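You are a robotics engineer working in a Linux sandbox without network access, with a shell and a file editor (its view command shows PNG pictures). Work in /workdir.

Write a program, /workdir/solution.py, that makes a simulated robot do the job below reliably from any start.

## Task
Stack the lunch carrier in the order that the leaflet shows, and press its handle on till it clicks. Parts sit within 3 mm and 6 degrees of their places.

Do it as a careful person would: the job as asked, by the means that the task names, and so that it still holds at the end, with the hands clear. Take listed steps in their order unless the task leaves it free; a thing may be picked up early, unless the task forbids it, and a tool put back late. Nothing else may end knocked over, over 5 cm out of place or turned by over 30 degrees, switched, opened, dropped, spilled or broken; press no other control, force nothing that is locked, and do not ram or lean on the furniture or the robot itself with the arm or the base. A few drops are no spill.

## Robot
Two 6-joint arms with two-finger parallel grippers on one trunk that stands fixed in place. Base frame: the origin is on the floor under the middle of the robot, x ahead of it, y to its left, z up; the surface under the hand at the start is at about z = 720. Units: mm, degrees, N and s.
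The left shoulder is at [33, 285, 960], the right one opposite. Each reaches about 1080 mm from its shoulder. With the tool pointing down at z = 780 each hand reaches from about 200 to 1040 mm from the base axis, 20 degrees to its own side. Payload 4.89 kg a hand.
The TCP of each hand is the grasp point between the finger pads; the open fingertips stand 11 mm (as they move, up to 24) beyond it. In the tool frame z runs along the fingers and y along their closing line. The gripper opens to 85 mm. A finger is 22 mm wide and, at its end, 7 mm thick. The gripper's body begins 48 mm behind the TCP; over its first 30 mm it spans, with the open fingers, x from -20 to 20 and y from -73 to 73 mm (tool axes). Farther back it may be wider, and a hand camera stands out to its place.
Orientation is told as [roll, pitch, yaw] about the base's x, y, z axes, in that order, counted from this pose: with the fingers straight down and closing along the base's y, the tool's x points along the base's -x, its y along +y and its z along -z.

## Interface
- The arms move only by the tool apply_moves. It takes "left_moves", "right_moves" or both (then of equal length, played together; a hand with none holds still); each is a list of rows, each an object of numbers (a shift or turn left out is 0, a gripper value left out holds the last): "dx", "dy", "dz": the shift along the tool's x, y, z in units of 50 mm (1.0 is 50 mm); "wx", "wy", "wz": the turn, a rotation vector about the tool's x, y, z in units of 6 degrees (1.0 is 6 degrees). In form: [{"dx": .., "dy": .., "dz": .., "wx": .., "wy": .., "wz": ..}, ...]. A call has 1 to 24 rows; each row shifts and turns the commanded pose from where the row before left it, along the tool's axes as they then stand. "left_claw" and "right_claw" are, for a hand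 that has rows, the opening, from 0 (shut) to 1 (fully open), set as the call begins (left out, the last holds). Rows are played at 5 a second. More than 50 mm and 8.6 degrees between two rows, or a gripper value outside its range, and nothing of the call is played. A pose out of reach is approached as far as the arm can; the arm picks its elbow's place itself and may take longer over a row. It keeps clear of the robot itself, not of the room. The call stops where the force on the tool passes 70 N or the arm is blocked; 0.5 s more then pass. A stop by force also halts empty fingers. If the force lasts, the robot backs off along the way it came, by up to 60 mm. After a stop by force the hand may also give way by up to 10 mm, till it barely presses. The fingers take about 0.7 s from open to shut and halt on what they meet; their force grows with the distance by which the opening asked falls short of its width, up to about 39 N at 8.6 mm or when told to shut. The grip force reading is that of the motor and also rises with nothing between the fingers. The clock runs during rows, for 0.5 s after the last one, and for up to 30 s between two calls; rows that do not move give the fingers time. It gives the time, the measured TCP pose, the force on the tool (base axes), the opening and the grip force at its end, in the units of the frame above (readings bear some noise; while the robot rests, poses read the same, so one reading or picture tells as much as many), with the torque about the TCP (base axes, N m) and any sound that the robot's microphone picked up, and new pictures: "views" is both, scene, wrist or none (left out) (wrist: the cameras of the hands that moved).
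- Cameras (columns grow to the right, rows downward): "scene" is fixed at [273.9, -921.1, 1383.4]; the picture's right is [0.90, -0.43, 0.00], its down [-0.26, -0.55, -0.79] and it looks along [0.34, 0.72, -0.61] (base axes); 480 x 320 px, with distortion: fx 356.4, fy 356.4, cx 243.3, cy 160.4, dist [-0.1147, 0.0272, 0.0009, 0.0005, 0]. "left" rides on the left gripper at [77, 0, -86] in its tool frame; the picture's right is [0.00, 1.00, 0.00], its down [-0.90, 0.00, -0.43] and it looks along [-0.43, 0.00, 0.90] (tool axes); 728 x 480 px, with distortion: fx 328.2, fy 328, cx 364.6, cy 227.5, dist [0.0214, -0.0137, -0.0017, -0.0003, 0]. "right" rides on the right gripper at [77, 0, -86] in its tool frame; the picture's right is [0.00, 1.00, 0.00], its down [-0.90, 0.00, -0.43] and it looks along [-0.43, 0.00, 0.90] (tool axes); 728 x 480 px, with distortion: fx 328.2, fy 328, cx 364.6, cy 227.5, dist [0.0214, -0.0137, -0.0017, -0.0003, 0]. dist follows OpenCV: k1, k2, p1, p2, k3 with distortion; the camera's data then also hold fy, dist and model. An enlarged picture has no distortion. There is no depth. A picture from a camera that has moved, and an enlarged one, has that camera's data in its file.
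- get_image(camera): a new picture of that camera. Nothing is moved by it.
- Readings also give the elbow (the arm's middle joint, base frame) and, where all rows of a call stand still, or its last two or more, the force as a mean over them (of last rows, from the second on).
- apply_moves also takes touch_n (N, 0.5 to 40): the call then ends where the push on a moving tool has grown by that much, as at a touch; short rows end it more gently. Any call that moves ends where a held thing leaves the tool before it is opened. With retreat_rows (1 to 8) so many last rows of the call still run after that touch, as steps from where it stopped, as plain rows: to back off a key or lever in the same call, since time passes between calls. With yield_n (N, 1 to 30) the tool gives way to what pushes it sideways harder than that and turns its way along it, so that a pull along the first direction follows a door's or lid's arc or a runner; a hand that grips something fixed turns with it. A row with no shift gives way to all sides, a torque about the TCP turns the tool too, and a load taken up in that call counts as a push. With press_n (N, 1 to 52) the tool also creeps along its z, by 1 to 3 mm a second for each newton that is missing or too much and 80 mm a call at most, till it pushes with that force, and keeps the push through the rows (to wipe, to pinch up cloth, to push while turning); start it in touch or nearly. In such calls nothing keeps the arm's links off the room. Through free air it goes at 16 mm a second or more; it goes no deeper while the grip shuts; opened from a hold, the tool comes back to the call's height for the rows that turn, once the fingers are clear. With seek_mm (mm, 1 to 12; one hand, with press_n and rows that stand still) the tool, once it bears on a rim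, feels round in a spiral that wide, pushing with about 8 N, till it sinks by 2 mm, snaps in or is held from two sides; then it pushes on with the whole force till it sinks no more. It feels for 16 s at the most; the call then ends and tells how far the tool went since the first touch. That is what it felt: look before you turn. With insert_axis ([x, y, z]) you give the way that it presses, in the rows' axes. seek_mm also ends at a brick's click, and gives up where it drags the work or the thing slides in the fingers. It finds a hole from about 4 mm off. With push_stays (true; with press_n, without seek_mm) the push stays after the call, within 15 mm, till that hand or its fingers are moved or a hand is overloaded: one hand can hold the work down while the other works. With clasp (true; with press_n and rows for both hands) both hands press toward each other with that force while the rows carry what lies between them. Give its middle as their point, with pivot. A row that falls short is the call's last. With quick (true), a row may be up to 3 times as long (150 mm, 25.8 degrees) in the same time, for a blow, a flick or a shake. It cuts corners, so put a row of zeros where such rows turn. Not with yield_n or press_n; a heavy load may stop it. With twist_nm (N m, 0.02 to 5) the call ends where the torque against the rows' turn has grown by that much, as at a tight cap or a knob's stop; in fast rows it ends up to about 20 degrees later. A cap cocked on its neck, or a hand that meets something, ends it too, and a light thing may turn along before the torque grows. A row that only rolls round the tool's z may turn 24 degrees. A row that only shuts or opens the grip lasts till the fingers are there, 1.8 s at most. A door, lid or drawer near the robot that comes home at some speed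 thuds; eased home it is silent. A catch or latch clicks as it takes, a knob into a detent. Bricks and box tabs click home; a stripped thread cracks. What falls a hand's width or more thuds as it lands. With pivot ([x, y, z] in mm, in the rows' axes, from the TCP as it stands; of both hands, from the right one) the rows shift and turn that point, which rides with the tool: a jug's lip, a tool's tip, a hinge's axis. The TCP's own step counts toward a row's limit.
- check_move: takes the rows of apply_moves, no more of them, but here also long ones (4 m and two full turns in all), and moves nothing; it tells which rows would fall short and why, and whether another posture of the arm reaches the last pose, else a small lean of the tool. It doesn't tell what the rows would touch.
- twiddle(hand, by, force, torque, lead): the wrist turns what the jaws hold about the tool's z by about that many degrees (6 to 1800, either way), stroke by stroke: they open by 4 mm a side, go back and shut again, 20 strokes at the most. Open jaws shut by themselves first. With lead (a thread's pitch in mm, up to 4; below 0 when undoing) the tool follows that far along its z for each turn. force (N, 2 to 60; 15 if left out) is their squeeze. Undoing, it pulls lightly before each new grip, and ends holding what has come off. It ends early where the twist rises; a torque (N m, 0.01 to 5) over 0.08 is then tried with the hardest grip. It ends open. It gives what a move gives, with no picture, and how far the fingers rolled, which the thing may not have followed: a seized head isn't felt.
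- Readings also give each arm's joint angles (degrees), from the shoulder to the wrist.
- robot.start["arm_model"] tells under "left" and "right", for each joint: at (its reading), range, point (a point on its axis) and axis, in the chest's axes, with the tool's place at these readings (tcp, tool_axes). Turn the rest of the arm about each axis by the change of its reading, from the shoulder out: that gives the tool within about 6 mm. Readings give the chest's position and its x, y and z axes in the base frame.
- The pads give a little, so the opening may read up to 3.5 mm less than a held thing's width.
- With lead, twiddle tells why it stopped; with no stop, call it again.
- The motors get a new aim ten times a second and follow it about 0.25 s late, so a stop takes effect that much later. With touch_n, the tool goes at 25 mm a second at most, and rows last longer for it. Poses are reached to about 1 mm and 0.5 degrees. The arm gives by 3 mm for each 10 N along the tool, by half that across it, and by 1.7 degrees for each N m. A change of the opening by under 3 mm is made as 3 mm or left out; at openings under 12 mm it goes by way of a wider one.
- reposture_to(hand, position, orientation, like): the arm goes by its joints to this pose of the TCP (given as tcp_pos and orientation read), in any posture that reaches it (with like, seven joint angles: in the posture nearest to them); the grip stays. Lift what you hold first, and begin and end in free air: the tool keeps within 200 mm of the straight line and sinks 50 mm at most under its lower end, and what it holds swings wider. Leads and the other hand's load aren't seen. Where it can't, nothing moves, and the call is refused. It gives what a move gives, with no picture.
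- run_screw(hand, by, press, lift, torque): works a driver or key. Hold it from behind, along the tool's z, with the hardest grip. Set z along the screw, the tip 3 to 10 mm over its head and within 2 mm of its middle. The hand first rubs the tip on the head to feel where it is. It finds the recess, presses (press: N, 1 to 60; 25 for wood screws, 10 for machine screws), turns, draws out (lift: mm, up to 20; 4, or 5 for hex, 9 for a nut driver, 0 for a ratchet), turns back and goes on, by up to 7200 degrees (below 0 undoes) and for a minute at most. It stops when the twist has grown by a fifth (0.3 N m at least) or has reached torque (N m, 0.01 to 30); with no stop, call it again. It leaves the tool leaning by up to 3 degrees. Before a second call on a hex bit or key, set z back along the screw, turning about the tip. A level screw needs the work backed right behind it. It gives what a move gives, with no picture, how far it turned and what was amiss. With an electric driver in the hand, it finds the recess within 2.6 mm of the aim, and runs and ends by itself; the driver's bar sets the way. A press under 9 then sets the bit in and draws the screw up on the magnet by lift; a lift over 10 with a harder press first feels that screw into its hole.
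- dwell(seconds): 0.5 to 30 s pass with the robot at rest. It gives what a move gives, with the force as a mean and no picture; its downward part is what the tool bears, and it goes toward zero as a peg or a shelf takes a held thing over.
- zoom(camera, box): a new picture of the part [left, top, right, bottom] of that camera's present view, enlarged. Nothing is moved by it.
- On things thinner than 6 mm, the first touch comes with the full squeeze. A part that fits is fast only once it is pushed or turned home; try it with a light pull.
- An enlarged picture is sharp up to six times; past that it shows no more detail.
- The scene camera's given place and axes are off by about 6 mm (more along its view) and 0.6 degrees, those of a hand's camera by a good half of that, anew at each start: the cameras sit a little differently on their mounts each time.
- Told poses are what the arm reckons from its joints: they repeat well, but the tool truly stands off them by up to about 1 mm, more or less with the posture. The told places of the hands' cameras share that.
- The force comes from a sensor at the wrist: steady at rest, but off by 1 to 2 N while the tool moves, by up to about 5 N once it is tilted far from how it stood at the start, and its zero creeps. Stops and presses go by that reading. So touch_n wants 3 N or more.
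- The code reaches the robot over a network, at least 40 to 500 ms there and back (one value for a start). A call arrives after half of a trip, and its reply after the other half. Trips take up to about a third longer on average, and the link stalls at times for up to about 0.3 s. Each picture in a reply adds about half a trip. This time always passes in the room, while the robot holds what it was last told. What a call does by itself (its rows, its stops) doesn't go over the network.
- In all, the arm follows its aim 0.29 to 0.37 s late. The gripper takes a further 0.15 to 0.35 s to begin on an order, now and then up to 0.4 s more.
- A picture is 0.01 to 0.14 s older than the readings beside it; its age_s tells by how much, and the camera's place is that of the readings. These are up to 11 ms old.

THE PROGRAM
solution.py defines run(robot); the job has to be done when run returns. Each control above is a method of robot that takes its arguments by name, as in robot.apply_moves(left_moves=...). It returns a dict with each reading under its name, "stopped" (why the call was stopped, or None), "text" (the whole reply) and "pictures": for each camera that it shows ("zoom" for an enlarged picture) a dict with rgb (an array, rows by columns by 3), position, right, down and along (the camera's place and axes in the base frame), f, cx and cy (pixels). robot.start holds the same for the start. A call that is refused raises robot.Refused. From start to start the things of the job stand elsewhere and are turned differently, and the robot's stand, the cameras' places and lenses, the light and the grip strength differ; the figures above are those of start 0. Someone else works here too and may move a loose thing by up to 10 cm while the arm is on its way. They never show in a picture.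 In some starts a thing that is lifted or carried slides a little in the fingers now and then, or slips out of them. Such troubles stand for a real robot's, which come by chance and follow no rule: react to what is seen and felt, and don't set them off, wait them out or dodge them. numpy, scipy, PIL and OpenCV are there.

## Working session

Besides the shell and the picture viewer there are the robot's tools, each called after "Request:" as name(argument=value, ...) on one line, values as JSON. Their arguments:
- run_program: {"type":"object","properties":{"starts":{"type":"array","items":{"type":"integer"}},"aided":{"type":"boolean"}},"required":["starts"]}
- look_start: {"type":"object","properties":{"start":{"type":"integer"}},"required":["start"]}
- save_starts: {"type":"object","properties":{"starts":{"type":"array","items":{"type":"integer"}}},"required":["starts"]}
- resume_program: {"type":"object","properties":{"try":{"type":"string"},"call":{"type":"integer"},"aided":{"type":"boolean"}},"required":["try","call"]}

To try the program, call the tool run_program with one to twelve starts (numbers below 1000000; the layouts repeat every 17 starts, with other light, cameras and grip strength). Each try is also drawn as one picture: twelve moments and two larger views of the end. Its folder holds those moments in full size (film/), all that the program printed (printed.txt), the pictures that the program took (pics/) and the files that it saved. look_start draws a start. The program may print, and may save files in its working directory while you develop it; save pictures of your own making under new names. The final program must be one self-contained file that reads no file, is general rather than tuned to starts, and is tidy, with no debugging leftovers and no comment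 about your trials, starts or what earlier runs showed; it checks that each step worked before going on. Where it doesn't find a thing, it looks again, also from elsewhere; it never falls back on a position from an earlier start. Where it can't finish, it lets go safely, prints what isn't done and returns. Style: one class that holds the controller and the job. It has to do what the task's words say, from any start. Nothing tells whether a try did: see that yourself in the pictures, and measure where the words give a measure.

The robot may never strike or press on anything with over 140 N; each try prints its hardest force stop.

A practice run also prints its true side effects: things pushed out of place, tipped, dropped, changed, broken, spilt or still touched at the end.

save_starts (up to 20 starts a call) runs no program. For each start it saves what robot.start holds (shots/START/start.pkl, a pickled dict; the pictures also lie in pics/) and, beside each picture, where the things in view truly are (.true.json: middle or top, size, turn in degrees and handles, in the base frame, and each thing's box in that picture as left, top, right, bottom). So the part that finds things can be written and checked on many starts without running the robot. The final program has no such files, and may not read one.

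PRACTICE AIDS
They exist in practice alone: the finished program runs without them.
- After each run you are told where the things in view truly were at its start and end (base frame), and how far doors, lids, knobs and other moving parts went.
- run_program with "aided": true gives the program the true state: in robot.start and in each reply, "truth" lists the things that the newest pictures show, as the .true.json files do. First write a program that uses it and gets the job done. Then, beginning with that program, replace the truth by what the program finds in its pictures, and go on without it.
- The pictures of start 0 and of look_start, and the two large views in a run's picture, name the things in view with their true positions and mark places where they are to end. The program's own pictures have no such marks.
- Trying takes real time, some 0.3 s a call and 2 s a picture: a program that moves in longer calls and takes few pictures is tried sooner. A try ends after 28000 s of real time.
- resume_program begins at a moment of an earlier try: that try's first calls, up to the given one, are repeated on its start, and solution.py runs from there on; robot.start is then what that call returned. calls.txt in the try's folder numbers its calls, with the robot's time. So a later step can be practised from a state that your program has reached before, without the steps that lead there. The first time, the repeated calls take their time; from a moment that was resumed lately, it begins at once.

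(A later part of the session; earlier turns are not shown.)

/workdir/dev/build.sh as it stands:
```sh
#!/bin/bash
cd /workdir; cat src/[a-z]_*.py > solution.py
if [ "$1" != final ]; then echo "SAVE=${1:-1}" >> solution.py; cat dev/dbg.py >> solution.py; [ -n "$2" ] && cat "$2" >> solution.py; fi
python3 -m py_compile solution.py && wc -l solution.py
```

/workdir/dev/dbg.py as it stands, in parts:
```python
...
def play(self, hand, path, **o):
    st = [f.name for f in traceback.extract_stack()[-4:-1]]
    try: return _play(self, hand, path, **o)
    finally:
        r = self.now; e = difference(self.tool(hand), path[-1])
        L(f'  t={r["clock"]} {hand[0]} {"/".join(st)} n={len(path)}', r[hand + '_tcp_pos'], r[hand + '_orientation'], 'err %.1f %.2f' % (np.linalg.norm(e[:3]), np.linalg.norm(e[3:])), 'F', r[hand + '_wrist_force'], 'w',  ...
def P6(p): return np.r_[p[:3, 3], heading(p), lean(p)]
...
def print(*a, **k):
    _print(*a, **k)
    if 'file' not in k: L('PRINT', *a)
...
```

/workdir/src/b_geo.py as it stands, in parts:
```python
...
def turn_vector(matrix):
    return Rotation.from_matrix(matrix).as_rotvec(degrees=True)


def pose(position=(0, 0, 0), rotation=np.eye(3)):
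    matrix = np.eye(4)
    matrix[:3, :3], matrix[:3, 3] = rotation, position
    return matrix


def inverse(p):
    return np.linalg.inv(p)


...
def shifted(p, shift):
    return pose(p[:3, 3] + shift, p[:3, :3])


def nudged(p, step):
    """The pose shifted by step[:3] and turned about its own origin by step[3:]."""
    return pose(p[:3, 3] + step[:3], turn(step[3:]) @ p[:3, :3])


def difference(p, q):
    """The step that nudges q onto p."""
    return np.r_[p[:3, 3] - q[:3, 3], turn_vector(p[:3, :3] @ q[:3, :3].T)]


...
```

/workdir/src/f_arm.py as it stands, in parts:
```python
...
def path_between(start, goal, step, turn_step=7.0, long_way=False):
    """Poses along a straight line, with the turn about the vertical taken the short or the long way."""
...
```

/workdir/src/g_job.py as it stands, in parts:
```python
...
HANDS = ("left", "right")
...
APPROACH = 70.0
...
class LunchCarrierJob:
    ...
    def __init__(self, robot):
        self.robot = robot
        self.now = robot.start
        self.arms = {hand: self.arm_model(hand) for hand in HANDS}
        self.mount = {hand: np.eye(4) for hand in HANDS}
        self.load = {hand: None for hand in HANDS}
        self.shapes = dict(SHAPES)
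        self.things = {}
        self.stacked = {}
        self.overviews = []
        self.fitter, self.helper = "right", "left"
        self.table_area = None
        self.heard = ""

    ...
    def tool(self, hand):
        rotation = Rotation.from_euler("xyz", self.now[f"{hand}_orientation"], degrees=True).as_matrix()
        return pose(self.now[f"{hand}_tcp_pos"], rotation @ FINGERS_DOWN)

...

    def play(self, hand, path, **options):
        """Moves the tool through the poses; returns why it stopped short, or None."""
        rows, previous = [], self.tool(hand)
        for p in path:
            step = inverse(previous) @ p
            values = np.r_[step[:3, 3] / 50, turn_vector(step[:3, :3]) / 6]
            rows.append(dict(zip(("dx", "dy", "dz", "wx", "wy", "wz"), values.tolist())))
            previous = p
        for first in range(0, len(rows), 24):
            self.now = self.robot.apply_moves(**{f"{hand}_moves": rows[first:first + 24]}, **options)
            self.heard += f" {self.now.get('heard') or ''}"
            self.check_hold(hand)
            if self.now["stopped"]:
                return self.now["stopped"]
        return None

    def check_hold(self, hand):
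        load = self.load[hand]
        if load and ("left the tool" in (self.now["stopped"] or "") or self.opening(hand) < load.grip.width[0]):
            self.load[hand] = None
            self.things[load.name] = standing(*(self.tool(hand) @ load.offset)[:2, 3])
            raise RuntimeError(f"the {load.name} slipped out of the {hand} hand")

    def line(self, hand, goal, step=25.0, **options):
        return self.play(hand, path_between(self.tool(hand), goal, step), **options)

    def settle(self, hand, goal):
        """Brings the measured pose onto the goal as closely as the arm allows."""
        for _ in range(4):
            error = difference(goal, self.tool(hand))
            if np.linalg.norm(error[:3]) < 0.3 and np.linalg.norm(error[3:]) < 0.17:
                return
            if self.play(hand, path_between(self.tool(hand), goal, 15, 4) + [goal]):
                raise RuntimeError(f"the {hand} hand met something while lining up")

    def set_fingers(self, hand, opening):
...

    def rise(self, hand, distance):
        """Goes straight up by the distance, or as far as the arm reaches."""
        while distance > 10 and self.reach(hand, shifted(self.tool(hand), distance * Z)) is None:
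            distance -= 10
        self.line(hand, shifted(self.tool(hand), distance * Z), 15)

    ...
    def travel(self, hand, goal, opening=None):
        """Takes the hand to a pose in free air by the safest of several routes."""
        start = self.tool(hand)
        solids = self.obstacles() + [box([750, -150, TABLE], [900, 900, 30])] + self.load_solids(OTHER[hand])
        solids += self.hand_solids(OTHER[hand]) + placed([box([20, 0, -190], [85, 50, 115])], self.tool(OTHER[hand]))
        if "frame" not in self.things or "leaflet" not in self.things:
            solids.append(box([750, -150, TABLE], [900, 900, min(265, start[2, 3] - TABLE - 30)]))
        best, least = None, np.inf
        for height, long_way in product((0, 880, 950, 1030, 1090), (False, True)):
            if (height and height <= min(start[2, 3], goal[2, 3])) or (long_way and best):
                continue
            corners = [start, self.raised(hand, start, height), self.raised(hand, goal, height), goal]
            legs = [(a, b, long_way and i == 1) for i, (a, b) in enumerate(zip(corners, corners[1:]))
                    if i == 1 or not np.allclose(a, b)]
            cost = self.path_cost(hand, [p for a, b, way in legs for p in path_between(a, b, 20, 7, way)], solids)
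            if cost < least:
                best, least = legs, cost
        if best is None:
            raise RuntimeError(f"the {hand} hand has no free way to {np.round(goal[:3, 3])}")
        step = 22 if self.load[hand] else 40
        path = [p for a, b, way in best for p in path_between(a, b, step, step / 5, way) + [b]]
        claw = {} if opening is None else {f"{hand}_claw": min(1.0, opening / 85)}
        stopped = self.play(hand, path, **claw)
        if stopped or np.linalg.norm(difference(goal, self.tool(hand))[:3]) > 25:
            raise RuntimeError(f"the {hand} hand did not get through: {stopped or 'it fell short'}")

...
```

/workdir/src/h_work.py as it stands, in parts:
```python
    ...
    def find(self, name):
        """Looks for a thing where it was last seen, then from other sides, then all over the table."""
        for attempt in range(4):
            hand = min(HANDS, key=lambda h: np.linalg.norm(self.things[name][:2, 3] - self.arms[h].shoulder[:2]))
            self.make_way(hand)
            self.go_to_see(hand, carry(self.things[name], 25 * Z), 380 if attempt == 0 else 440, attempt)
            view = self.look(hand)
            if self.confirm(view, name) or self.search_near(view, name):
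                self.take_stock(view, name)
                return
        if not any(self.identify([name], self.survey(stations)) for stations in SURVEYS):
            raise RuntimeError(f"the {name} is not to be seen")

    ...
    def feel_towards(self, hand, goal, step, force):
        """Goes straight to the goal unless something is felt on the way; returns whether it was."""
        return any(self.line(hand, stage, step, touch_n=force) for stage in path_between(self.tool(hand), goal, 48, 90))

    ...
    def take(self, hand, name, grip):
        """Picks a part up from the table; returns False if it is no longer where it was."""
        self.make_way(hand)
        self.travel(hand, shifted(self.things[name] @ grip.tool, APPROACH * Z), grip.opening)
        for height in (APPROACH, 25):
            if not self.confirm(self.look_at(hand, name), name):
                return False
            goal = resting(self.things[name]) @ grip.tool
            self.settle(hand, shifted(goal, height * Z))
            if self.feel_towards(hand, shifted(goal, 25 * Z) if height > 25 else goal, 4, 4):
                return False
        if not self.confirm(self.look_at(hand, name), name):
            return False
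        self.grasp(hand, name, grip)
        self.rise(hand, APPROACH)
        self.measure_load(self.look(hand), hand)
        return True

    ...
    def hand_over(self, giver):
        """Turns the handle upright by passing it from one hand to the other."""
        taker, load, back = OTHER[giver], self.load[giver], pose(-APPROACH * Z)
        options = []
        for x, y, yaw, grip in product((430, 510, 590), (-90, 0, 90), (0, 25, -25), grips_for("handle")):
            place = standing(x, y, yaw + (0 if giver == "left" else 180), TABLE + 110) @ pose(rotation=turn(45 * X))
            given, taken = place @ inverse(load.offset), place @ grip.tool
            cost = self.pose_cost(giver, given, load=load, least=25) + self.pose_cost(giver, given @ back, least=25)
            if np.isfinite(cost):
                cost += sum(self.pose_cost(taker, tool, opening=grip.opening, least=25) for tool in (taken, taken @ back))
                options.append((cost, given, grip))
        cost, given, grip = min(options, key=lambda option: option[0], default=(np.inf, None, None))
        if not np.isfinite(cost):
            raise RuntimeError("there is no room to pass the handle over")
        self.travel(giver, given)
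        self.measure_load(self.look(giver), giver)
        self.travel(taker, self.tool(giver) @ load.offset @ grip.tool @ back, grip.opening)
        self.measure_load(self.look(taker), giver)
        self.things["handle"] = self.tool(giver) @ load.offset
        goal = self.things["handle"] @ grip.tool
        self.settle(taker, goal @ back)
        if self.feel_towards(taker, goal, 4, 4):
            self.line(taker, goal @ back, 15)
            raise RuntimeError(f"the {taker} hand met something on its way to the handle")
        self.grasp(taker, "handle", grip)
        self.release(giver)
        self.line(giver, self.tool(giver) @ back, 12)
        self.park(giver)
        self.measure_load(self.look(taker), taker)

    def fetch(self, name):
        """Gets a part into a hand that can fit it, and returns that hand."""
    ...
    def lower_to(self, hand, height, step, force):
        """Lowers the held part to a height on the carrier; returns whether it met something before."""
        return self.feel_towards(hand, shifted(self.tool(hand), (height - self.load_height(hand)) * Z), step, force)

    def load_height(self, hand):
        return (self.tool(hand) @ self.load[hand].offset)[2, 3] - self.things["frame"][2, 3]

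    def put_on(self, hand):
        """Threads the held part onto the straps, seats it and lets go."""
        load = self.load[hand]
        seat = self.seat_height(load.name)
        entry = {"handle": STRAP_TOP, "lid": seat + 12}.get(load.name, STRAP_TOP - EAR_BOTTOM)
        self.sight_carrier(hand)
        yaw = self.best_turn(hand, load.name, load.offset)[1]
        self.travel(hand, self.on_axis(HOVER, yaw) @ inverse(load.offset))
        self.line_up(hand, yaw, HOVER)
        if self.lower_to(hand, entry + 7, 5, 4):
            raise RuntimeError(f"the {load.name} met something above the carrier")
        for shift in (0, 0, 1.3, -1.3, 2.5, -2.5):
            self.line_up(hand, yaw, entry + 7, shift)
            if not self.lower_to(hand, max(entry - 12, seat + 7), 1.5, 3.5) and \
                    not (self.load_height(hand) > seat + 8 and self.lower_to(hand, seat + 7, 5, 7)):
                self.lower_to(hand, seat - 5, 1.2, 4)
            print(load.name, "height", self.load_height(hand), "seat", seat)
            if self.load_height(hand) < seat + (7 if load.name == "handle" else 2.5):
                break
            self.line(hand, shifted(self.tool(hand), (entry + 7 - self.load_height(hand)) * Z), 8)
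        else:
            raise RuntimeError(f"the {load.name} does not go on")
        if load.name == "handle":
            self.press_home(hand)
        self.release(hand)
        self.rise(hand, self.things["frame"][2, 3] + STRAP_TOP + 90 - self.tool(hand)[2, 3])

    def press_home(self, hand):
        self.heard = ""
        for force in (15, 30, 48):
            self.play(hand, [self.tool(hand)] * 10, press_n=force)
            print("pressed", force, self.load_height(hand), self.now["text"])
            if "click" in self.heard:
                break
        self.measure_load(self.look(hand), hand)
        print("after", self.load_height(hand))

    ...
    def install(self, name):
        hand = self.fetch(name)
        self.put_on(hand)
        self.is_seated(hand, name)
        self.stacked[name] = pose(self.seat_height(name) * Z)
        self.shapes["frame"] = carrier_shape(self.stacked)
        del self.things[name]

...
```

```bash
cd /workdir; grep -o 'stopped in row 6.*' -r runs/007_start1/*.txt | head -2; python3 - <<'E'
s=open('src/g_job.py').read()
i=s.index('    def play(self'); j=s.index('    def check_hold')
s=s[:i]+'''    def play(self, hand, path, **options):
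        """Moves the tool through the poses; returns why it stopped short, or None."""
        for first in range(0, len(path), 24):
            rows = []
            for p in path[first:first + 24]:
                step = inverse(self.aim[hand]) @ p
                values = np.r_[step[:3, 3] / 50, turn_vector(step[:3, :3]) / 6]
                rows.append(dict(zip(("dx", "dy", "dz", "wx", "wy", "wz"), values.tolist())))
                self.aim[hand] = p
            try:
                self.now = self.robot.apply_moves(**{f"{hand}_moves": rows}, **options)
            except self.robot.Refused as refusal:
                self.aim[hand] = self.tool(hand)
                raise RuntimeError(f"a move of the {hand} hand was refused: {refusal}") from None
            self.heard += f" {self.now.get('heard') or ''}"
            self.follow_aim(hand)
            self.check_hold(hand)
            if self.now["stopped"]:
                return self.now["stopped"]
        return None

    def follow_aim(self, hand):
        """Keeps the aim in step with the arm, whose joints settle a little off it at random."""
        error = difference(self.tool(hand), self.aim[hand])
        restarted = self.now["stopped"] or np.linalg.norm(error * [1, 1, 1, 2, 2, 2]) > 2.5
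        self.aim[hand] = nudged(self.aim[hand], error * (1.0 if restarted else 0.25))

'''+s[j:]
i=s.index('    def line(self'); j=s.index('    def rise(self')
s=s[:i]+'''    def line(self, hand, goal, step=25.0, **options):
        return self.play(hand, path_between(self.aim[hand], goal, step), **options)

    def settle(self, hand, goal):
        """Makes a small correction of the pose."""
        if self.play(hand, path_between(self.aim[hand], goal, 10, 3) + [goal]):
            raise RuntimeError(f"the {hand} hand met something while lining up")

    def set_fingers(self, hand, opening):
        self.play(hand, [self.aim[hand]] * 3, **{f"{hand}_claw": min(1.0, opening / 85)})

'''+s[j:]
s=s.replace("self.line(hand, shifted(self.tool(hand), distance * Z), 15)","self.line(hand, shifted(self.aim[hand], distance * Z), 15)")
s=s.replace('''        self.load = {hand: None for hand in HANDS}
''','''        self.aim = {hand: self.tool(hand) for hand in HANDS}
        self.load = {hand: None for hand in HANDS}
''')
s=s.replace('''        start = self.tool(hand)
        solids = self.obs''','''        start = self.aim[hand]
        solids = self.obs''')
open('src/g_job.py','w').write(s)
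s=open('src/h_work.py').read()
s=s.replace("for stage in path_between(self.tool(hand), goal, 48, 90))","for stage in path_between(self.aim[hand], goal, 48, 90))")
s=s.replace("self.line(giver, self.tool(giver) @ back, 12)","self.line(giver, self.aim[giver] @ back, 12)")
s=s.replace('''        return self.feel_towards(hand, shifted(self.tool(hand), (height - self.load_height(hand)) * Z), step, force)
''','''        return self.feel_towards(hand, shifted(self.aim[hand], (height - self.load_height(hand)) * Z), step, force)
''')
s=s.replace("self.line(hand, shifted(self.tool(hand), (entry + 7","self.line(hand, shifted(self.aim[hand], (entry + 7")
s=s.replace("self.play(hand, [self.tool(hand)] * 10, press_n=force)","self.play(hand, [self.aim[hand]] * 10, press_n=force)")
s=s.replace('''            self.settle(hand, shifted(goal, height * Z))
            if self.feel''','''            if height == APPROACH:
                self.settle(hand, shifted(goal, height * Z))
            if self.feel''')
s=s.replace('''        hand = self.fetch(name)
        self.put_on(hand)
''','''        for attempt in range(4):
            try:
                hand = self.fetch(name)
                self.put_on(hand)
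                break
            except RuntimeError as trouble:
                print(trouble)
                if "slipped" not in str(trouble):
                    raise
''')
open('src/h_work.py','w').write(s)
d=open('dev/dbg.py').read()
d=d.replace("(r['stopped'] or '')[:70]","(r['stopped'] or '')[:170]")
open('dev/dbg.py','w').write(d)
E
dev/build.sh 1
```

```text
runs/007_start1/log.txt:stopped in row 6 (right hand): the held thing left the tool; the comma thud
1449 solution.py
```

Request:
run_program(starts=[1,0], aided=true)

```text
start 1: the program crashed; ended at 430 s after 217 calls; force stops 0; side effects: lunch handle is still touched; picture: runs/009_start1/film.png
truly, at the start (base frame, mm): lunch carrier frame middle [756.0, -235.0, 819.0], turned 163.0 degrees; red lunch tin middle [636.0, -453.0, 747.0], turned -159.0 degrees; blue lunch tin middle [557.0, 64.0, 747.0], turned 125.0 degrees; yellow lunch tin middle [909.0, -499.0, 747.0], turned -86.0 degrees; lunch carrier lid middle [764.0, -15.0, 736.0], turned 48.0 degrees; lunch carrier handle middle [604.0, -242.0, 732.0], turned -88.0 degrees
truly, at the end (base frame, mm): lunch carrier frame middle [757.0, -234.0, 819.0], turned 163.0 degrees; red lunch tin middle [756.0, -234.0, 751.0], turned -17.0 degrees; blue lunch tin middle [758.0, -233.0, 800.0], turned 163.0 degrees; yellow lunch tin middle [758.0, -233.0, 849.0], turned -17.0 degrees; lunch carrier lid middle [757.0, -233.0, 887.0], turned 16.0 degrees; lunch carrier handle middle [757.0, -234.0, 929.0], turned -18.0 degrees; leaflet middle [1004.0, -163.0, 853.0], turned -93.0 degrees
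]
right_tcp_pos: [756.2, -232.9, 939.8]
right_orientation: [-0.7, -1.1, -17.6]
right_wrist_force: [-0.6, 0.5, 22.3]
right_mean force: [-0.54, 0.89, 22.14]
right_torque: [-0.1, -0.06, 0.0]
right_gripper_width: 18.5
right_grip_force: 36.6
right_joint angles: [4.7, 34.0, 0.0, 75.7, 110.4, 91.1, 22.3]
right_elbow: [295.9, -394.1, 1312.0]
right joints allow a turn about the tool's z of: [150.0, -190.0]
chest position: [-0.6, 0.1, 960.1]
chest axes: [[1.0, 0.0, 0.0006], [0.0, 1.0, -0.0002], [-0.0006, 0.0002, 1.0]]
pressed 48 161.26223058386324 clock: 429.6
left_tcp_pos: [429.0, 520.7, 1060.1]
left_orientation: [-0.2, -0.2, -0.2]
left_wrist_force: [-0.4, -0.2, 0.0]
left_mean force: [-0.39, -0.21, 0.03]
left_torque: [0.03, -0.09, 0.0]
left_gripper_width: 14.1
left_grip_force: 0.1
left_joint angles: [-35.7, -17.5, 0.0, 116.8, 99.3, 89.8, -36.0]
left_elbow: [-39.2, 339.8, 1364.9]
right_tcp_pos: [756.5, -232.7, 933.2]
right_orientation: [-0.2, -1.0, -17.6]
right_wrist_force: [-4.5, 1.9, 47.4]
right_mean force: [-3.74, 1.86, 41.57]
right_torque: [0.26, 0.35, -0.01]
right_gripper_width: 20.7
right_grip_force: 32.3
right_joint angles: [4.5, 34.4, 0.0, 76.2, 111.3, 90.5, 22.1]
right_elbow: [299.0, -394.2, 1311.2]
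right joints allow a turn about the tool's z of: [150.0, -190.0]
chest position: [-1.2, 0.3, 959.9]
chest axes: [[1.0, 0.0, 0.0013], [0.0, 1.0, -0.0004], [-0.0013, 0.0004, 1.0]]
the handle cannot be made out in the right hand
Traceback (most recent call last):
  File "solution.py", line 1448, in run
    try: _run(_Proxy(robot))
         ~~~~^^^^^^^^^^^^^^^
  File "solution.py", line 1390, in run
    LunchCarrierJob(robot).run()
    ~~~~~~~~~~~~~~~~~~~~~~~~~~^^
  File "solution.py", line 1384, in run
    self.install(name)
    ~~~~~~~~~~~~^^^^^^
  File "solution.py", line 1370, in install
    self.put_on(hand)
    ~~~~~~~~~~~^^^^^^
  File "solution.py", line 1343, in put_on
    self.press_home(hand)
    ~~~~~~~~~~~~~~~^^^^^^
  File "solution.py", line 1354, in press_home
    self.measure_load(self.look(hand), hand)
    ~~~~~~~~~~~~~~~~~^^^^^^^^^^^^^^^^^^^^^^^
  File "solution.py", line 1099, in measure_load
    raise RuntimeError(f"the {load.name} cannot be made out in the {holder} hand")
RuntimeError: the handle cannot be made out in the right hand

start 0: the program ran to its end; ended at 380 s after 179 calls; force stops 0; side effects: none; picture: runs/009_start0/film.png
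truly, at the start (base frame, mm): lunch carrier frame middle [791.0, -211.0, 819.0], turned -150.0 degrees; red lunch tin middle [586.0, -283.0, 747.0], turned -121.0 degrees; blue lunch tin middle [805.0, 66.0, 747.0], turned 28.0 degrees; yellow lunch tin middle [695.0, -519.0, 747.0], turned 49.0 degrees; lunch carrier lid middle [591.0, -17.0, 736.0], turned 177.0 degrees; lunch carrier handle middle [814.0, -73.0, 745.0], turned -16.0 degrees; leaflet middle [1014.0, -200.0, 853.0], turned -90.0 degrees
truly, at the end (base frame, mm): lunch carrier frame middle [793.0, -212.0, 819.0], turned -151.0 degrees; red lunch tin middle [793.0, -213.0, 751.0], turned -151.0 degrees; blue lunch tin middle [793.0, -211.0, 800.0], turned 29.0 degrees; yellow lunch tin middle [792.0, -213.0, 849.0], turned 29.0 degrees; lunch carrier lid middle [794.0, -213.0, 887.0], turned 147.0 degrees; lunch carrier handle middle [793.0, -212.0, 929.0], turned 30.0 degrees
rip_force: 0.1
left_joint angles: [-35.7, -17.4, 0.0, 116.8, 99.2, 89.9, -35.7]
left_elbow: [-39.1, 339.9, 1365.9]
right_tcp_pos: [793.2, -212.1, 955.4]
right_orientation: [-0.6, -0.1, 29.7]
right_wrist_force: [3.3, 1.3, 14.9]
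right_mean force: [2.77, 1.23, 12.48]
right_torque: [-0.07, 0.14, -0.02]
right_gripper_width: 18.7
right_grip_force: 39.0
right_joint angles: [5.9, 39.2, 0.0, 64.6, 104.1, 90.5, -23.9]
right_elbow: [326.0, -386.1, 1290.0]
right joints allow a turn about the tool's z of: [190.0, -150.0]
chest position: [-0.0, -0.0, 960.1]
chest axes: [[1.0, 0.0, 0.0003], [0.0, 1.0, -0.0001], [-0.0003, 0.0001, 1.0]]
heard: snap
pressed 30 166.48289680825985 clock: 364.7
left_tcp_pos: [429.0, 520.2, 1059.1]
left_orientation: [-0.2, 0.1, 0.0]
left_wrist_force: [-1.0, -0.6, 0.3]
left_mean force: [-0.94, -0.62, 0.12]
left_torque: [0.08, -0.13, -0.01]
left_gripper_width: 85.2
left_grip_force: 0.0
left_joint angles: [-35.7, -17.4, 0.0, 116.8, 99.2, 89.9, -35.7]
left_elbow: [-39.1, 339.9, 1365.9]
right_tcp_pos: [792.9, -212.7, 939.3]
right_orientation: [-0.9, -0.2, 29.7]
right_wrist_force: [1.8, 0.8, 22.0]
right_mean force: [1.33, 0.82, 21.68]
right_torque: [-0.08, 0.12, 0.02]
right_gripper_width: 18.5
right_grip_force: 38.5
right_joint angles: [5.9, 39.7, 0.0, 66.1, 106.4, 90.7, -23.8]
right_elbow: [328.9, -385.1, 1286.9]
right joints allow a turn about the tool's z of: [190.0, -150.0]
chest position: [-0.2, -0.0, 960.1]
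chest axes: [[1.0, 0.0, 0.0006], [0.0, 1.0, -0.0002], [-0.0006, 0.0002, 1.0]]
pressed 48 159.77633369904345 clock: 367.6
left_tcp_pos: [428.2, 520.2, 1059.3]
left_orientation: [-0.2, 0.1, 0.0]
left_wrist_force: [-0.9, -0.5, 0.1]
left_mean force: [-0.91, -0.5, 0.18]
left_torque: [0.05, -0.13, -0.02]
left_gripper_width: 85.2
left_grip_force: 0.0
left_joint angles: [-35.7, -17.4, 0.0, 116.8, 99.2, 89.9, -35.7]
left_elbow: [-39.1, 339.9, 1365.9]
right_tcp_pos: [793.4, -212.4, 932.6]
right_orientation: [-0.3, -0.3, 29.7]
right_wrist_force: [-5.3, -0.4, 48.4]
right_mean force: [-3.15, -0.38, 40.95]
right_torque: [0.17, 0.59, -0.02]
right_gripper_width: 20.4
right_grip_force: 34.3
right_joint angles: [5.7, 40.3, 0.0, 66.3, 106.8, 90.1, -24.0]
right_elbow: [333.1, -385.9, 1284.0]
right joints allow a turn about the tool's z of: [190.0, -150.0]
chest position: [-1.2, 0.3, 959.9]
chest axes: [[1.0, 0.0, 0.0014], [0.0, 1.0, -0.0003], [-0.0014, 0.0003, 1.0]]
after 163.45793106796066
seated handle 0.7398195382434993 [ 1.33 -2.9  -2.04 -1.72 -2.64  1.1 ]
```

```bash
cd /workdir; sed -n '/read_leaflet run/,$p' runs/009_start1/log.txt | grep -E '^(  t=|    fit|PRINT|VIEW|  IDENT)' | sed -e 's/feel_towards\/<genexpr>\/line/feel/' -e "s/{'touch_n': /T/" -e 's/  */ /g' | cut -c1-200 | head -150
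```

```text
VIEW 16 right t=88.4 by read_leaflet run
 IDENT leaflet [ 906.24 -156.92 720.93 -2.94 0.1 ] 0.81 ([1004.0, -163.0, 853.0], -93.0, 0)
 t=91.9 r find/go_to_see/travel n=9 [629.4, -452.1, 1020.5] [0.1, 7.9, -3.2] err 0.7 0.14 F [-0.1, 0.1, 0.0] w 0.0 
VIEW 17 right t=91.9 by find fetch
 fit confirm ['red'] sup 0.72 n 396 merit 0.92 d [-0.19 0.11 -1.3 -0. -0.01 -0.25] at [ 636.33 -452.13 718.7 20.64 0.01]
 fit confirm ['frame'] sup 0.55 n 304 merit 0.84 d [-0.11 -0.14 0.04 0.07 0.07 -1.65] at [ 755.55 -234.49 720.04 162.71 0.1 ]
 fit confirm ['handle'] sup 0.45 n 285 merit 0.74 d [-0.13 -2.79 0.46 0.02 -0.01 0.27] at [ 627.85 -242.84 736.69 -88.21 100.01]
 t=94.5 r fetch/take/travel n=6 [617.0, -402.5, 850.6] [0.1, 0.0, 20.7] err 1.0 0.12 F [0.1, -0.4, 0.2] w 21.8 {'right_claw': 0.25882352941176473} 
VIEW 18 right t=94.5 by look_at take
 fit confirm ['red'] sup 0.87 n 313 merit 0.94 d [ 1.01 0.88 -1.33 -0.06 0.01 0.09] at [ 637.33 -451.25 718.67 20.73 0.06]
 t=96.2 r fetch/take/settle n=2 [618.4, -402.2, 851.8] [0.1, 0.1, 20.7] err 1.3 0.14 F [-0.3, -0.4, -0.6] w 21.8 
 t=99.5 r feel n=12 [617.9, -401.6, 808.2] [0.1, 0.1, 20.7] err 0.9 0.14 F [-0.2, -0.8, 0.4] w 21.8 T4} 
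VIEW 19 right t=99.5 by look_at take
 fit confirm ['red'] sup 0.85 n 275 merit 0.91 d [ 0.09 0.12 -1.46 -0.06 -0.03 0.03] at [ 637.42 -451.13 718.54 20.76 0.07]
 t=102.2 r feel n=7 [618.3, -401.7, 782.8] [0.1, 0.1, 20.7] err 0.7 0.15 F [-0.4, -0.4, 0.3] w 21.8 T4} 
VIEW 20 right t=102.2 by look_at take
 fit confirm ['red'] sup 0.80 n 258 merit 0.89 d [ 0.18 0.17 -1.82 -0.04 -0.12 0.07] at [ 637.6 -450.96 718.18 20.83 0.13]
 t=104.6 r take/grasp/set_fingers n=3 [618.3, -401.7, 782.8] [0.0, 0.0, 20.7] err 0.5 0.06 F [0.0, 0.0, -0.1] w 5.2 {'right_claw': 0.0} 
 t=106.4 r take/rise/line n=5 [618.3, -401.8, 852.4] [0.3, 0.1, 20.7] err 0.6 0.29 F [-0.4, -0.5, -2.9] w 5.2 
VIEW 21 right t=106.4 by take fetch
 fit measure_load ['red'] sup 0.80 n 227 merit 0.87 d [ 0.45 0.44 0.01 -0.07 0.05 0.7 ] at [ 637.83 -450.35 787.51 21.53 0.19]
 t=109.7 r put_on/sight_carrier/travel n=11 [718.9, -337.0, 1008.5] [-0.1, -0.1, -17.3] err 3.0 0.86 F [-0.6, 0.0, -0.2] w 0.0 stopped in row 10 (right hand): the held thing left the tool; the command
PRINT the red slipped out of the right hand
 t=111.4 r find/go_to_see/travel n=4 [697.7, -387.6, 1022.7] [0.0, 7.9, 2.9] err 0.6 0.11 F [0.1, 0.2, 0.1] w 0.0 
VIEW 22 right t=111.4 by find fetch
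 fit confirm ['red'] sup 0.24 n 384 merit 0.18 d [ 1.63 -0.99 -0.85 -0. 0. 0.8 ] at [ 706.11 -388.77 719.15 0.8 0. ]
 IDENT red [ 720.95 -403.09 719.16 73.43 0.01] 0.91 ([721.0, -404.0, 747.0], 73.0, 0)
 fit confirm ['frame'] sup 0.54 n 315 merit 0.78 d [-0.02 0.37 0.44 0.04 0.05 -0.07] at [ 755.53 -234.12 720.44 162.64 0.06]
 fit confirm ['handle'] sup 0.46 n 284 merit 0.65 d [0.69 1.19 1.32 0.03 0. 0.45] at [ 628.55 -241.65 737.55 -87.76 100. ]
 t=115.2 r fetch/take/travel n=10 [772.6, -418.6, 851.7] [-0.1, 0.0, 73.3] err 0.3 0.17 F [-0.5, -0.7, 0.0] w 21.8 {'right_claw': 0.25882352941176473} 
VIEW 23 right t=115.2 by look_at take
 fit confirm ['red'] sup 0.90 n 321 merit 0.94 d [ 1.52 1.18 -1.16 -0.07 0.01 -0.05] at [ 722.47 -401.91 718.84 73.39 0.07]
 t=116.9 r fetch/take/settle n=2 [773.0, -417.6, 852.9] [0.0, 0.1, 73.3] err 1.0 0.13 F [-0.6, -0.5, -0.1] w 21.8 
 t=120.1 r feel n=12 [773.5, -417.4, 807.1] [0.0, 0.1, 73.3] err 0.6 0.13 F [-0.4, -0.5, 0.6] w 21.8 T4} 
VIEW 24 right t=120.1 by look_at take
 fit confirm ['red'] sup 0.84 n 275 merit 0.93 d [-0.11 0.46 -1.42 -0.02 0.02 -0.03] at [ 722.36 -401.45 718.58 73.36 0.03]
 t=122.8 r feel n=7 [773.8, -417.0, 782.5] [-0.1, 0.1, 73.3] err 0.2 0.15 F [-0.4, -0.1, -0.2] w 21.8 T4} 
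VIEW 25 right t=122.8 by look_at take
 fit confirm ['red'] sup 0.80 n 271 merit 0.91 d [-0.14 -0.1 -1.41 0.02 0.04 -0.02] at [ 722.22 -401.56 718.59 73.34 0.05]
 t=125.1 r take/grasp/set_fingers n=3 [773.5, -417.1, 781.5] [-0.1, 0.1, 73.3] err 1.1 0.12 F [0.3, -0.2, 0.1] w 5.2 {'right_claw': 0.0} 
 t=126.9 r take/rise/line n=5 [773.3, -416.5, 851.7] [0.1, -0.1, 73.3] err 0.8 0.21 F [0.4, -0.3, -3.3] w 5.2 
VIEW 26 right t=126.9 by take fetch
 fit measure_load ['red'] sup 0.80 n 242 merit 0.87 d [ 1.46 1.02 -0.4 -0.5 -0.12 -1.9 ] at [ 723.33 -399.67 788.58 71.44 0.23]
 t=136.0 r put_on/sight_carrier/travel n=34 [783.0, -130.6, 1010.5] [0.1, -0.4, -15.6] err 0.9 0.12 F [-0.2, -0.4, -2.2] w 5.2 
VIEW 27 right t=136.0 by look_at sight_carrier
 fit confirm ['frame'] sup 0.79 n 362 merit 0.85 d [-0.08 1.59 1.58 0.06 0.18 0.5 ] at [ 755.45 -232.53 721.58 163.14 0.19]
 fit refine_straps ['frame'] sup 0.76 n 362 merit 0.82 d [ 0.26 -0.16 1.04 0. 0.02 0.07] at [ 755.71 -232.69 721.04 163.21 0.02]
 t=140.2 r install/put_on/travel n=14 [740.4, -282.8, 999.8] [0.0, -0.3, -15.0] err 0.5 0.13 F [0.0, -0.4, -1.8] w 4.8 
VIEW 28 right t=140.2 by line_up put_on
 fit measure_load ['red'] sup 0.80 n 237 merit 0.87 d [-0.76 1.39 -1.72 0.32 -0.31 -2.48] at [ 755.17 -231.13 934.88 -19.34 0.34]
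 fit line_up ['frame'] sup 0.63 n 132 merit 0.56 d [ 0.04 -1.37 -0.09 0. 0. -0.14] at [ 755.75 -234.06 720.95 163.08 0.02]
 fit refine_straps ['frame'] sup 0.62 n 132 merit 0.56 d [ 0.11 -1.29 -0. 0. 0. -0.2 ] at [ 755.82 -233.98 720. 163.01 0. ]
 t=141.9 r put_on/line_up/settle n=2 [743.3, -286.2, 1000.9] [-0.2, 0.2, -12.7] err 0.4 0.33 F [-0.1, 0.3, -2.2] w 4.8 
 t=144.8 r feel n=10 [744.1, -286.1, 955.7] [-0.2, 0.2, -12.7] err 0.7 0.25 F [-0.2, -0.1, -1.8] w 4.8 T4} 
VIEW 29 right t=144.8 by line_up put_on
 fit measure_load ['red'] sup 0.82 n 237 merit 0.85 d [ 0.2 -0.13 -0.28 -0.09 -0.03 -0.01] at [ 756.38 -234.11 890.31 -17.06 0.26]
 fit line_up ['frame'] sup 0.69 n 134 merit 0.62 d [ 0.35 -0.5 0.13 0. 0. -0.3 ] at [ 756.17 -234.48 720.13 162.72 0.01]
 fit refine_straps ['frame'] sup 0.69 n 134 merit 0.62 d [ 0.35 -0.49 0.07 0. 0.01 -0.35] at [ 756.18 -234.47 720.07 162.67 0.01]
 t=146.5 r put_on/line_up/settle n=2 [744.0, -286.1, 955.9] [-0.2, 0.2, -12.7] err 0.7 0.38 F [-0.3, 0.0, -1.9] w 4.8 
 t=150.0 r feel n=13 [743.6, -286.2, 938.0] [-0.2, 0.2, -12.7] err 0.8 0.29 F [0.3, 0.1, -1.7] w 4.8 T3.5} 
 t=152.8 r feel n=10 [743.6, -286.6, 890.6] [-0.2, -0.4, -13.2] err 0.8 0.57 F [0.1, -0.4, -1.8] w 4.8 T7} 
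 t=155.6 r feel n=10 [744.1, -286.7, 842.5] [-0.2, 0.1, -12.7] err 0.7 0.16 F [-0.3, 0.1, -1.8] w 4.8 T7} 
 t=158.4 r feel n=10 [743.4, -287.1, 794.5] [-0.2, 0.1, -12.7] err 0.9 0.16 F [-0.1, 0.4, -1.2] w 4.8 T7} 
 t=161.2 r feel n=10 [743.6, -286.8, 787.1] [-0.1, 0.1, -12.7] err 3.4 0.16 F [0.3, -0.1, -1.7] w 4.8 T4} stopped in row 10 (right hand): the force on the tool changed by as much as was asked; the com
PRINT red height 1.7367670627351117 seat 3.0
 t=163.1 r put_on/release/set_fingers n=3 [743.7, -286.8, 787.2] [-0.1, 0.1, -12.7] err 0.1 0.00 F [-0.1, 0.1, 0.1] w 21.8 {'right_claw': 0.25882352941176473} 
 t=166.9 r put_on/rise/line n=15 [743.7, -285.9, 1007.5] [-0.1, 0.1, -12.7] err 1.0 0.00 F [0.0, 0.1, -0.5] w 21.8 
 t=168.8 r is_seated/go_to_see/travel n=5 [760.3, -232.9, 980.9] [-0.4, 7.9, 14.5] err 0.9 0.55 F [0.3, 0.2, -0.2] w 21.8 
VIEW 30 right t=168.8 by is_seated install
 fit is_seated ['red'] sup 0.73 n 357 merit 0.91 d [-0.83 0.43 -0.34 0.6 -0.14 0.16] at [ 755.36 -234.05 722.73 162.82 0.62]
PRINT seated red 0.9065003230620978 [-0.83 0.43 -0.34 0.6 -0.14 0.16]
 t=172.8 r make_way/park/travel n=13 [429.0, -519.0, 1059.0] [-0.1, -0.1, -0.2] err 1.7 0.25 F [-0.1, 0.2, -1.1] w 21.8 
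 t=176.4 l find/go_to_see/travel n=13 [551.3, 67.8, 1022.5] [-0.1, 8.1, -35.7] err 1.0 0.18 F [-0.2, -0.1, 0.1] w 85.1 
VIEW 31 left t=176.4 by find fetch
 fit confirm ['red'] sup 0.61 n 401 merit 0.94 d [-1.43 -0.71 -1.59 0.01 -0. 0.05] at [556.06 63.33 718.41 124.96 0.01]
 t=180.4 l make_way/park/travel n=13 [429.2, 520.0, 1060.0] [0.0, -0.1, -0.1] err 0.8 0.14 F [-0.6, 0.1, 0.5] w 85.1 
 t=184.6 r fetch/take/travel n=16 [512.1, 33.3, 850.7] [-0.1, -0.1, -55.1] err 0.8 0.16 F [-0.4, -0.2, 0.4] w 21.8 {'right_claw': 0.25882352941176473} 
VIEW 32 right t=184.6 by look_at take
 fit confirm ['red'] sup 0.88 n 328 merit 0.94 d [ 0.06 1.56 -0.96 0.02 -0.15 -0.24] at [556.12 64.89 719.04 124.73 0.15]
 t=186.3 r fetch/take/settle n=2 [512.1, 34.4, 852.0] [-0.1, -0.1, -55.1] err 0.6 0.22 F [0.2, -0.2, 0.0] w 21.8 
 t=189.5 r feel n=12 [512.5, 34.7, 808.0] [-0.1, -0.1, -55.1] err 0.7 0.22 F [-0.3, 0.3, 0.0] w 21.8 T4} 
VIEW 33 right t=189.5 by look_at take
 fit confirm ['red'] sup 0.85 n 277 merit 0.93 d [-0.03 -0.19 -1.06 0.01 -0.2 0.03] at [556.09 64.7 718.94 124.76 0.2 ]
 t=192.2 r feel n=7 [512.5, 34.7, 782.9] [-0.1, -0.1, -55.1] err 0.8 0.20 F [-0.4, -0.4, 0.2] w 21.8 T4} 
VIEW 34 right t=192.2 by look_at take
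 fit confirm ['red'] sup 0.85 n 275 merit 0.93 d [ 0.04 -0.21 -1.26 0.03 -0.22 -0.01] at [556.13 64.49 718.74 124.75 0.22]
 t=195.1 r take/grasp/set_fingers n=3 [512.5, 34.7, 783.0] [-0.1, -0.1, -55.2] err 0.6 0.11 F [-0.6, -0.4, 0.5] w 5.2 {'right_claw': 0.0} 
 t=196.9 r take/rise/line n=5 [512.9, 34.9, 852.7] [-0.3, -0.1, -55.1] err 0.8 0.28 F [-0.4, -0.2, -2.9] w 5.2 
VIEW 35 right t=196.9 by take fetch
 fit measure_load ['red'] sup 0.83 n 248 merit 0.89 d [-0.56 0.42 -0.53 0.32 0.05 0.12] at [555.73 65.06 787.73 124.97 0.24]
 t=202.1 r put_on/sight_carrier/travel n=18 [788.6, -133.0, 1009.3] [-0.3, -0.5, -17.6] err 1.5 0.31 F [-0.5, -0.5, -2.8] w 5.2 
VIEW 36 right t=202.1 by look_at sight_carrier
 fit confirm carrier sup 0.76 n 571 merit 0.88 d [-0.74 1.01 0.8 -0.02 0.36 0.45] at [ 755.43 -233.47 720.8 163.11 0.36]
 fit refine_straps ['frame'] sup 0.77 n 218 merit 0.76 d [ 0.98 0.43 0.63 0. 0.01 -0.25] at [ 756.41 -233.04 720.63 162.86 0.01]
 t=206.3 r install/put_on/travel n=14 [740.0, -284.6, 1002.1] [-0.3, -0.5, -17.6] err 2.0 0.46 F [-0.2, 0.0, -2.2] w 5.2 
VIEW 37 right t=206.3 by line_up put_on
 fit measure_load ['red'] sup 0.80 n 248 merit 0.87 d [ 1.32 1.34 -0.81 0.14 -0.17 0.04] at [ 757.37 -233.4 936.31 162.51 0.45]
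 fit line_up carrier sup 0.64 n 242 merit 0.83 d [-1.01 -1.55 -0.04 0. 0. 0.05] at [ 755.4 -234.59 720.58 162.91 0.01]
 fit refine_straps ['frame'] sup 0.63 n 72 merit 0.31 d [ 0.16 0.33 0.06 0. 0. -0.05] at [ 756.58 -232.71 720.06 162.81 0. ]
 t=208.1 r put_on/line_up/settle n=2 [739.3, -283.9, 1002.2] [-0.4, 0.0, -17.1] err 0.7 0.34 F [-0.2, -0.3, -2.1] w 5.2 
 t=210.9 r feel n=10 [739.8, -284.2, 956.3] [-0.4, 0.0, -17.1] err 0.4 0.26 F [-0.6, 0.0, -2.5] w 5.2 T4} 
VIEW 38 right t=210.9 by line_up put_on
 fit measure_load ['red'] sup 0.78 n 247 merit 0.83 d [-0.27 -0.53 -0.23 -0.04 -0.04 0.02] at [ 755.86 -233.32 890.18 163.03 0.23]
 fit line_up carrier sup 0.60 n 230 merit 0.80 d [-1. -2.2 -0.09 0. 0. 0.09] at [ 755.58 -234.92 719.97 162.91 0. ]
 fit refine_straps ['frame'] sup 0.70 n 70 merit 0.31 d [ 0.37 0.42 0.09 0. 0. -0.01] at [ 756.95 -232.29 720.09 162.8 0. ]
 t=212.7 r put_on/line_up/settle n=2 [740.3, -283.4, 956.3] [-0.6, 0.0, -17.7] err 0.9 0.39 F [-0.5, 0.1, -2.5] w 5.2 
 t=216.1 r feel n=13 [740.2, -284.3, 938.8] [-0.6, 0.0, -17.6] err 1.4 0.20 F [0.0, -0.7, -1.7] w 5.2 T3.5} 
 t=218.9 r feel n=10 [740.6, -284.2, 892.5] [-0.6, 0.0, -17.6] err 1.0 0.15 F [-0.7, -0.1, -2.1] w 5.2 T7} 
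 t=221.8 r feel n=10 [740.7, -284.1, 846.6] [-0.6, 0.0, -17.6] err 1.2 0.15 F [-0.4, 0.3, -2.2] w 5.2 T7} 
 t=225.0 r feel n=11 [740.8, -284.3, 836.5] [-0.3, 0.0, -17.6] err 3.2 0.32 F [-0.1, -0.5, -1.8] w 5.2 T4} stopped in row 11 (right hand): the force on the tool changed by as much as was asked; the co
PRINT blue height 50.38487243288614 seat 52.6
 t=226.8 r put_on/release/set_fingers n=3 [740.8, -284.2, 836.6] [-0.3, 0.0, -17.6] err 0.1 0.00 F [-0.1, -0.2, -0.2] w 21.8 {'right_claw': 0.25882352941176473} 
 t=230.1 r put_on/rise/line n=12 [740.0, -283.4, 1008.4] [-0.7, 0.0, -17.6] err 1.2 0.40 F [-0.3, 0.2, 0.1] w 21.8 
 t=232.2 r is_seated/go_to_see/travel n=6 [761.3, -230.0, 1030.1] [-0.4, 8.1, 15.2] err 1.6 0.45 F [-1.0, -0.3, -0.2] w 21.8 
VIEW 39 right t=232.2 by is_seated install
 fit is_seated ['red'] sup 0.71 n 357 merit 0.91 d [ 1. -0.54 -0.13 0.75 -1.3 0.08] at [ 757.96 -232.83 772.56 162.87 1.5 ]
PRINT seated blue 0.9104560443578731 [ 1. -0.54 -0.13 0.75 -1.3 0.08]
 t=235.4 r find/go_to_see/travel n=8 [838.9, -490.3, 1012.2] [-0.1, -5.3, -5.1] err 1.2 0.33 F [-0.8, 0.3, 0.3] w 21.8 
VIEW 40 right t=235.4 by find fetch
 fit confirm ['red'] sup 0.70 n 398 merit 0.90 d [ 1.41 -0.47 -1.42 -0. 0.05 -0.05] at [ 909.59 -497.78 718.58 93.69 0.05]
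 t=239.2 r fetch/take/travel n=12 [856.2, -500.7, 851.1] [-0.1, -0.1, -86.4] err 0.5 0.14 F [-0.3, 0.0, 0.2] w 21.8 {'right_claw': 0.25882352941176473} 
VIEW 41 right t=239.2 by look_at take
 fit confirm ['red'] sup 0.84 n 327 merit 0.93 d [-0.79 0.1 -0.63 0.06 -0.07 -0.01] at [ 908.8 -497.68 719.37 93.68 0.09]
 t=240.9 r fetch/take/settle n=2 [854.7, -500.9, 852.5] [-0.1, -0.1, -86.3] err 0.7 0.14 F [-0.5, 0.6, 0.1] w 21.8 
 t=244.1 r feel n=12 [855.3, -501.1, 808.6] [-0.1, -0.1, -86.3] err 1.0 0.14 F [-0.2, 0.1, 0.3] w 21.8 T4} 
VIEW 42 right t=244.1 by look_at take
 fit confirm ['red'] sup 0.81 n 275 merit 0.92 d [ 0.01 -0.07 -0.7 0.01 -0.16 -0.05] at [ 908.81 -497.76 719.3 93.63 0.16]
 t=246.8 r feel n=7 [855.2, -501.1, 783.0] [-0.1, -0.1, -86.3] err 0.4 0.16 F [-1.0, 0.3, 0.4] w 21.8 T4} 
VIEW 43 right t=246.8 by look_at take
 fit confirm ['red'] sup 0.81 n 275 merit 0.92 d [-0.45 -0.13 -1.27 0.01 -0.14 -0.01] at [ 908.36 -497.88 718.73 93.62 0.14]
 t=249.3 r take/grasp/set_fingers n=3 [855.2, -501.2, 783.2] [-0.1, -0.1, -86.3] err 0.5 0.12 F [-0.8, 0.0, 0.2] w 5.2 {'right_claw': 0.0} 
 t=251.1 r take/rise/line n=5 [854.9, -501.0, 853.5] [-0.3, -0.1, -86.3] err 0.8 0.27 F [-0.3, -0.1, -3.4] w 5.2 
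VIEW 44 right t=251.1 by take fetch
 fit measure_load ['red'] sup 0.76 n 251 merit 0.90 d [-1.51 0.47 -0.61 0.26 0.29 0.04] at [ 906.32 -497.23 788.23 93.66 0.43]
 t=259.7 r put_on/sight_carrier/travel n=31 [789.2, -128.8, 1011.9] [0.0, -0.6, -17.2] err 0.8 0.23 F [0.3, 0.2, -2.6] w 5.2 
VIEW 45 right t=259.7 by look_at sight_carrier
 fit confirm carrier sup 0.73 n 515 merit 0.83 d [ 0.46 0.68 0.28 0.17 -0.31 -0.22] at [ 757.41 -231.61 720.28 162.58 0.36]
 fit refine_straps ['frame'] sup 0.76 n 157 merit 0.67 d [-1.13 -0.75 0.62 0. 0. -0.1 ] at [ 756.28 -232.36 720.62 162.49 0. ]
 t=263.8 r install/put_on/travel n=14 [741.2, -281.9, 1002.3] [0.0, -0.6, -17.6] err 0.8 0.26 F [0.1, 0.3, -1.8] w 5.2 
VIEW 46 right t=263.8 by line_up put_on
 fit measure_load ['red'] sup 0.79 n 249 merit 0.88 d [ 1.27 1.74 -0.85 0.38 -0.21 0.08] at [ 758.27 -230.72 936.46 162.44 0.5 ]
 fit line_up carrier sup 0.67 n 228 merit 0.81 d [ 0.26 -0.88 -0.4 -0. -0. 0.36] at [ 756.54 -233.24 720.22 162.84 0. ]
 fit refine_straps ['frame'] sup 0.57 n 69 merit 0.29 d [0.72 0.57 0.11 0. 0. 0. ] at [ 757. -231.79 720.11 162.49 0. ]
 t=265.6 r put_on/line_up/settle n=2 [741.4, -282.0, 1002.0] [-0.3, -0.1, -17.6] err 1.2 0.22 F [-0.7, -0.2, -1.7] w 5.2 
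 t=268.4 r feel n=10 [741.2, -282.3, 957.9] [-0.3, -0.1, -17.6] err 1.0 0.16 F [-0.1, -0.2, -2.3] w 5.2 T4} 
VIEW 47 right t=268.4 by line_up put_on
 fit measure_load ['red'] sup 0.78 n 250 merit 0.86 d [-0.36 0.07 -0.01 -0.04 -0.05 0. ] at [ 757.26 -231.21 891.76 162.44 0.15]
 fit line_up carrier sup 0.62 n 206 merit 0.75 d [-0.4 -1.51 -0.34 0. -0. 0.33] at [ 756.6 -233.31 719.77 162.82 0. ]
 fit refine_straps ['frame'] sup 0.66 n 48 merit 0.22 d [ 0.33 0.41 0.08 -0. -0. 0.02] at [ 757.32 -231.38 720.08 162.5 0. ]
 t=270.2 r put_on/line_up/settle n=2 [740.8, -282.1, 957.6] [-0.3, -0.1, -17.6] err 0.9 0.16 F [-0.4, 0.0, -2.4] w 5.2 
```

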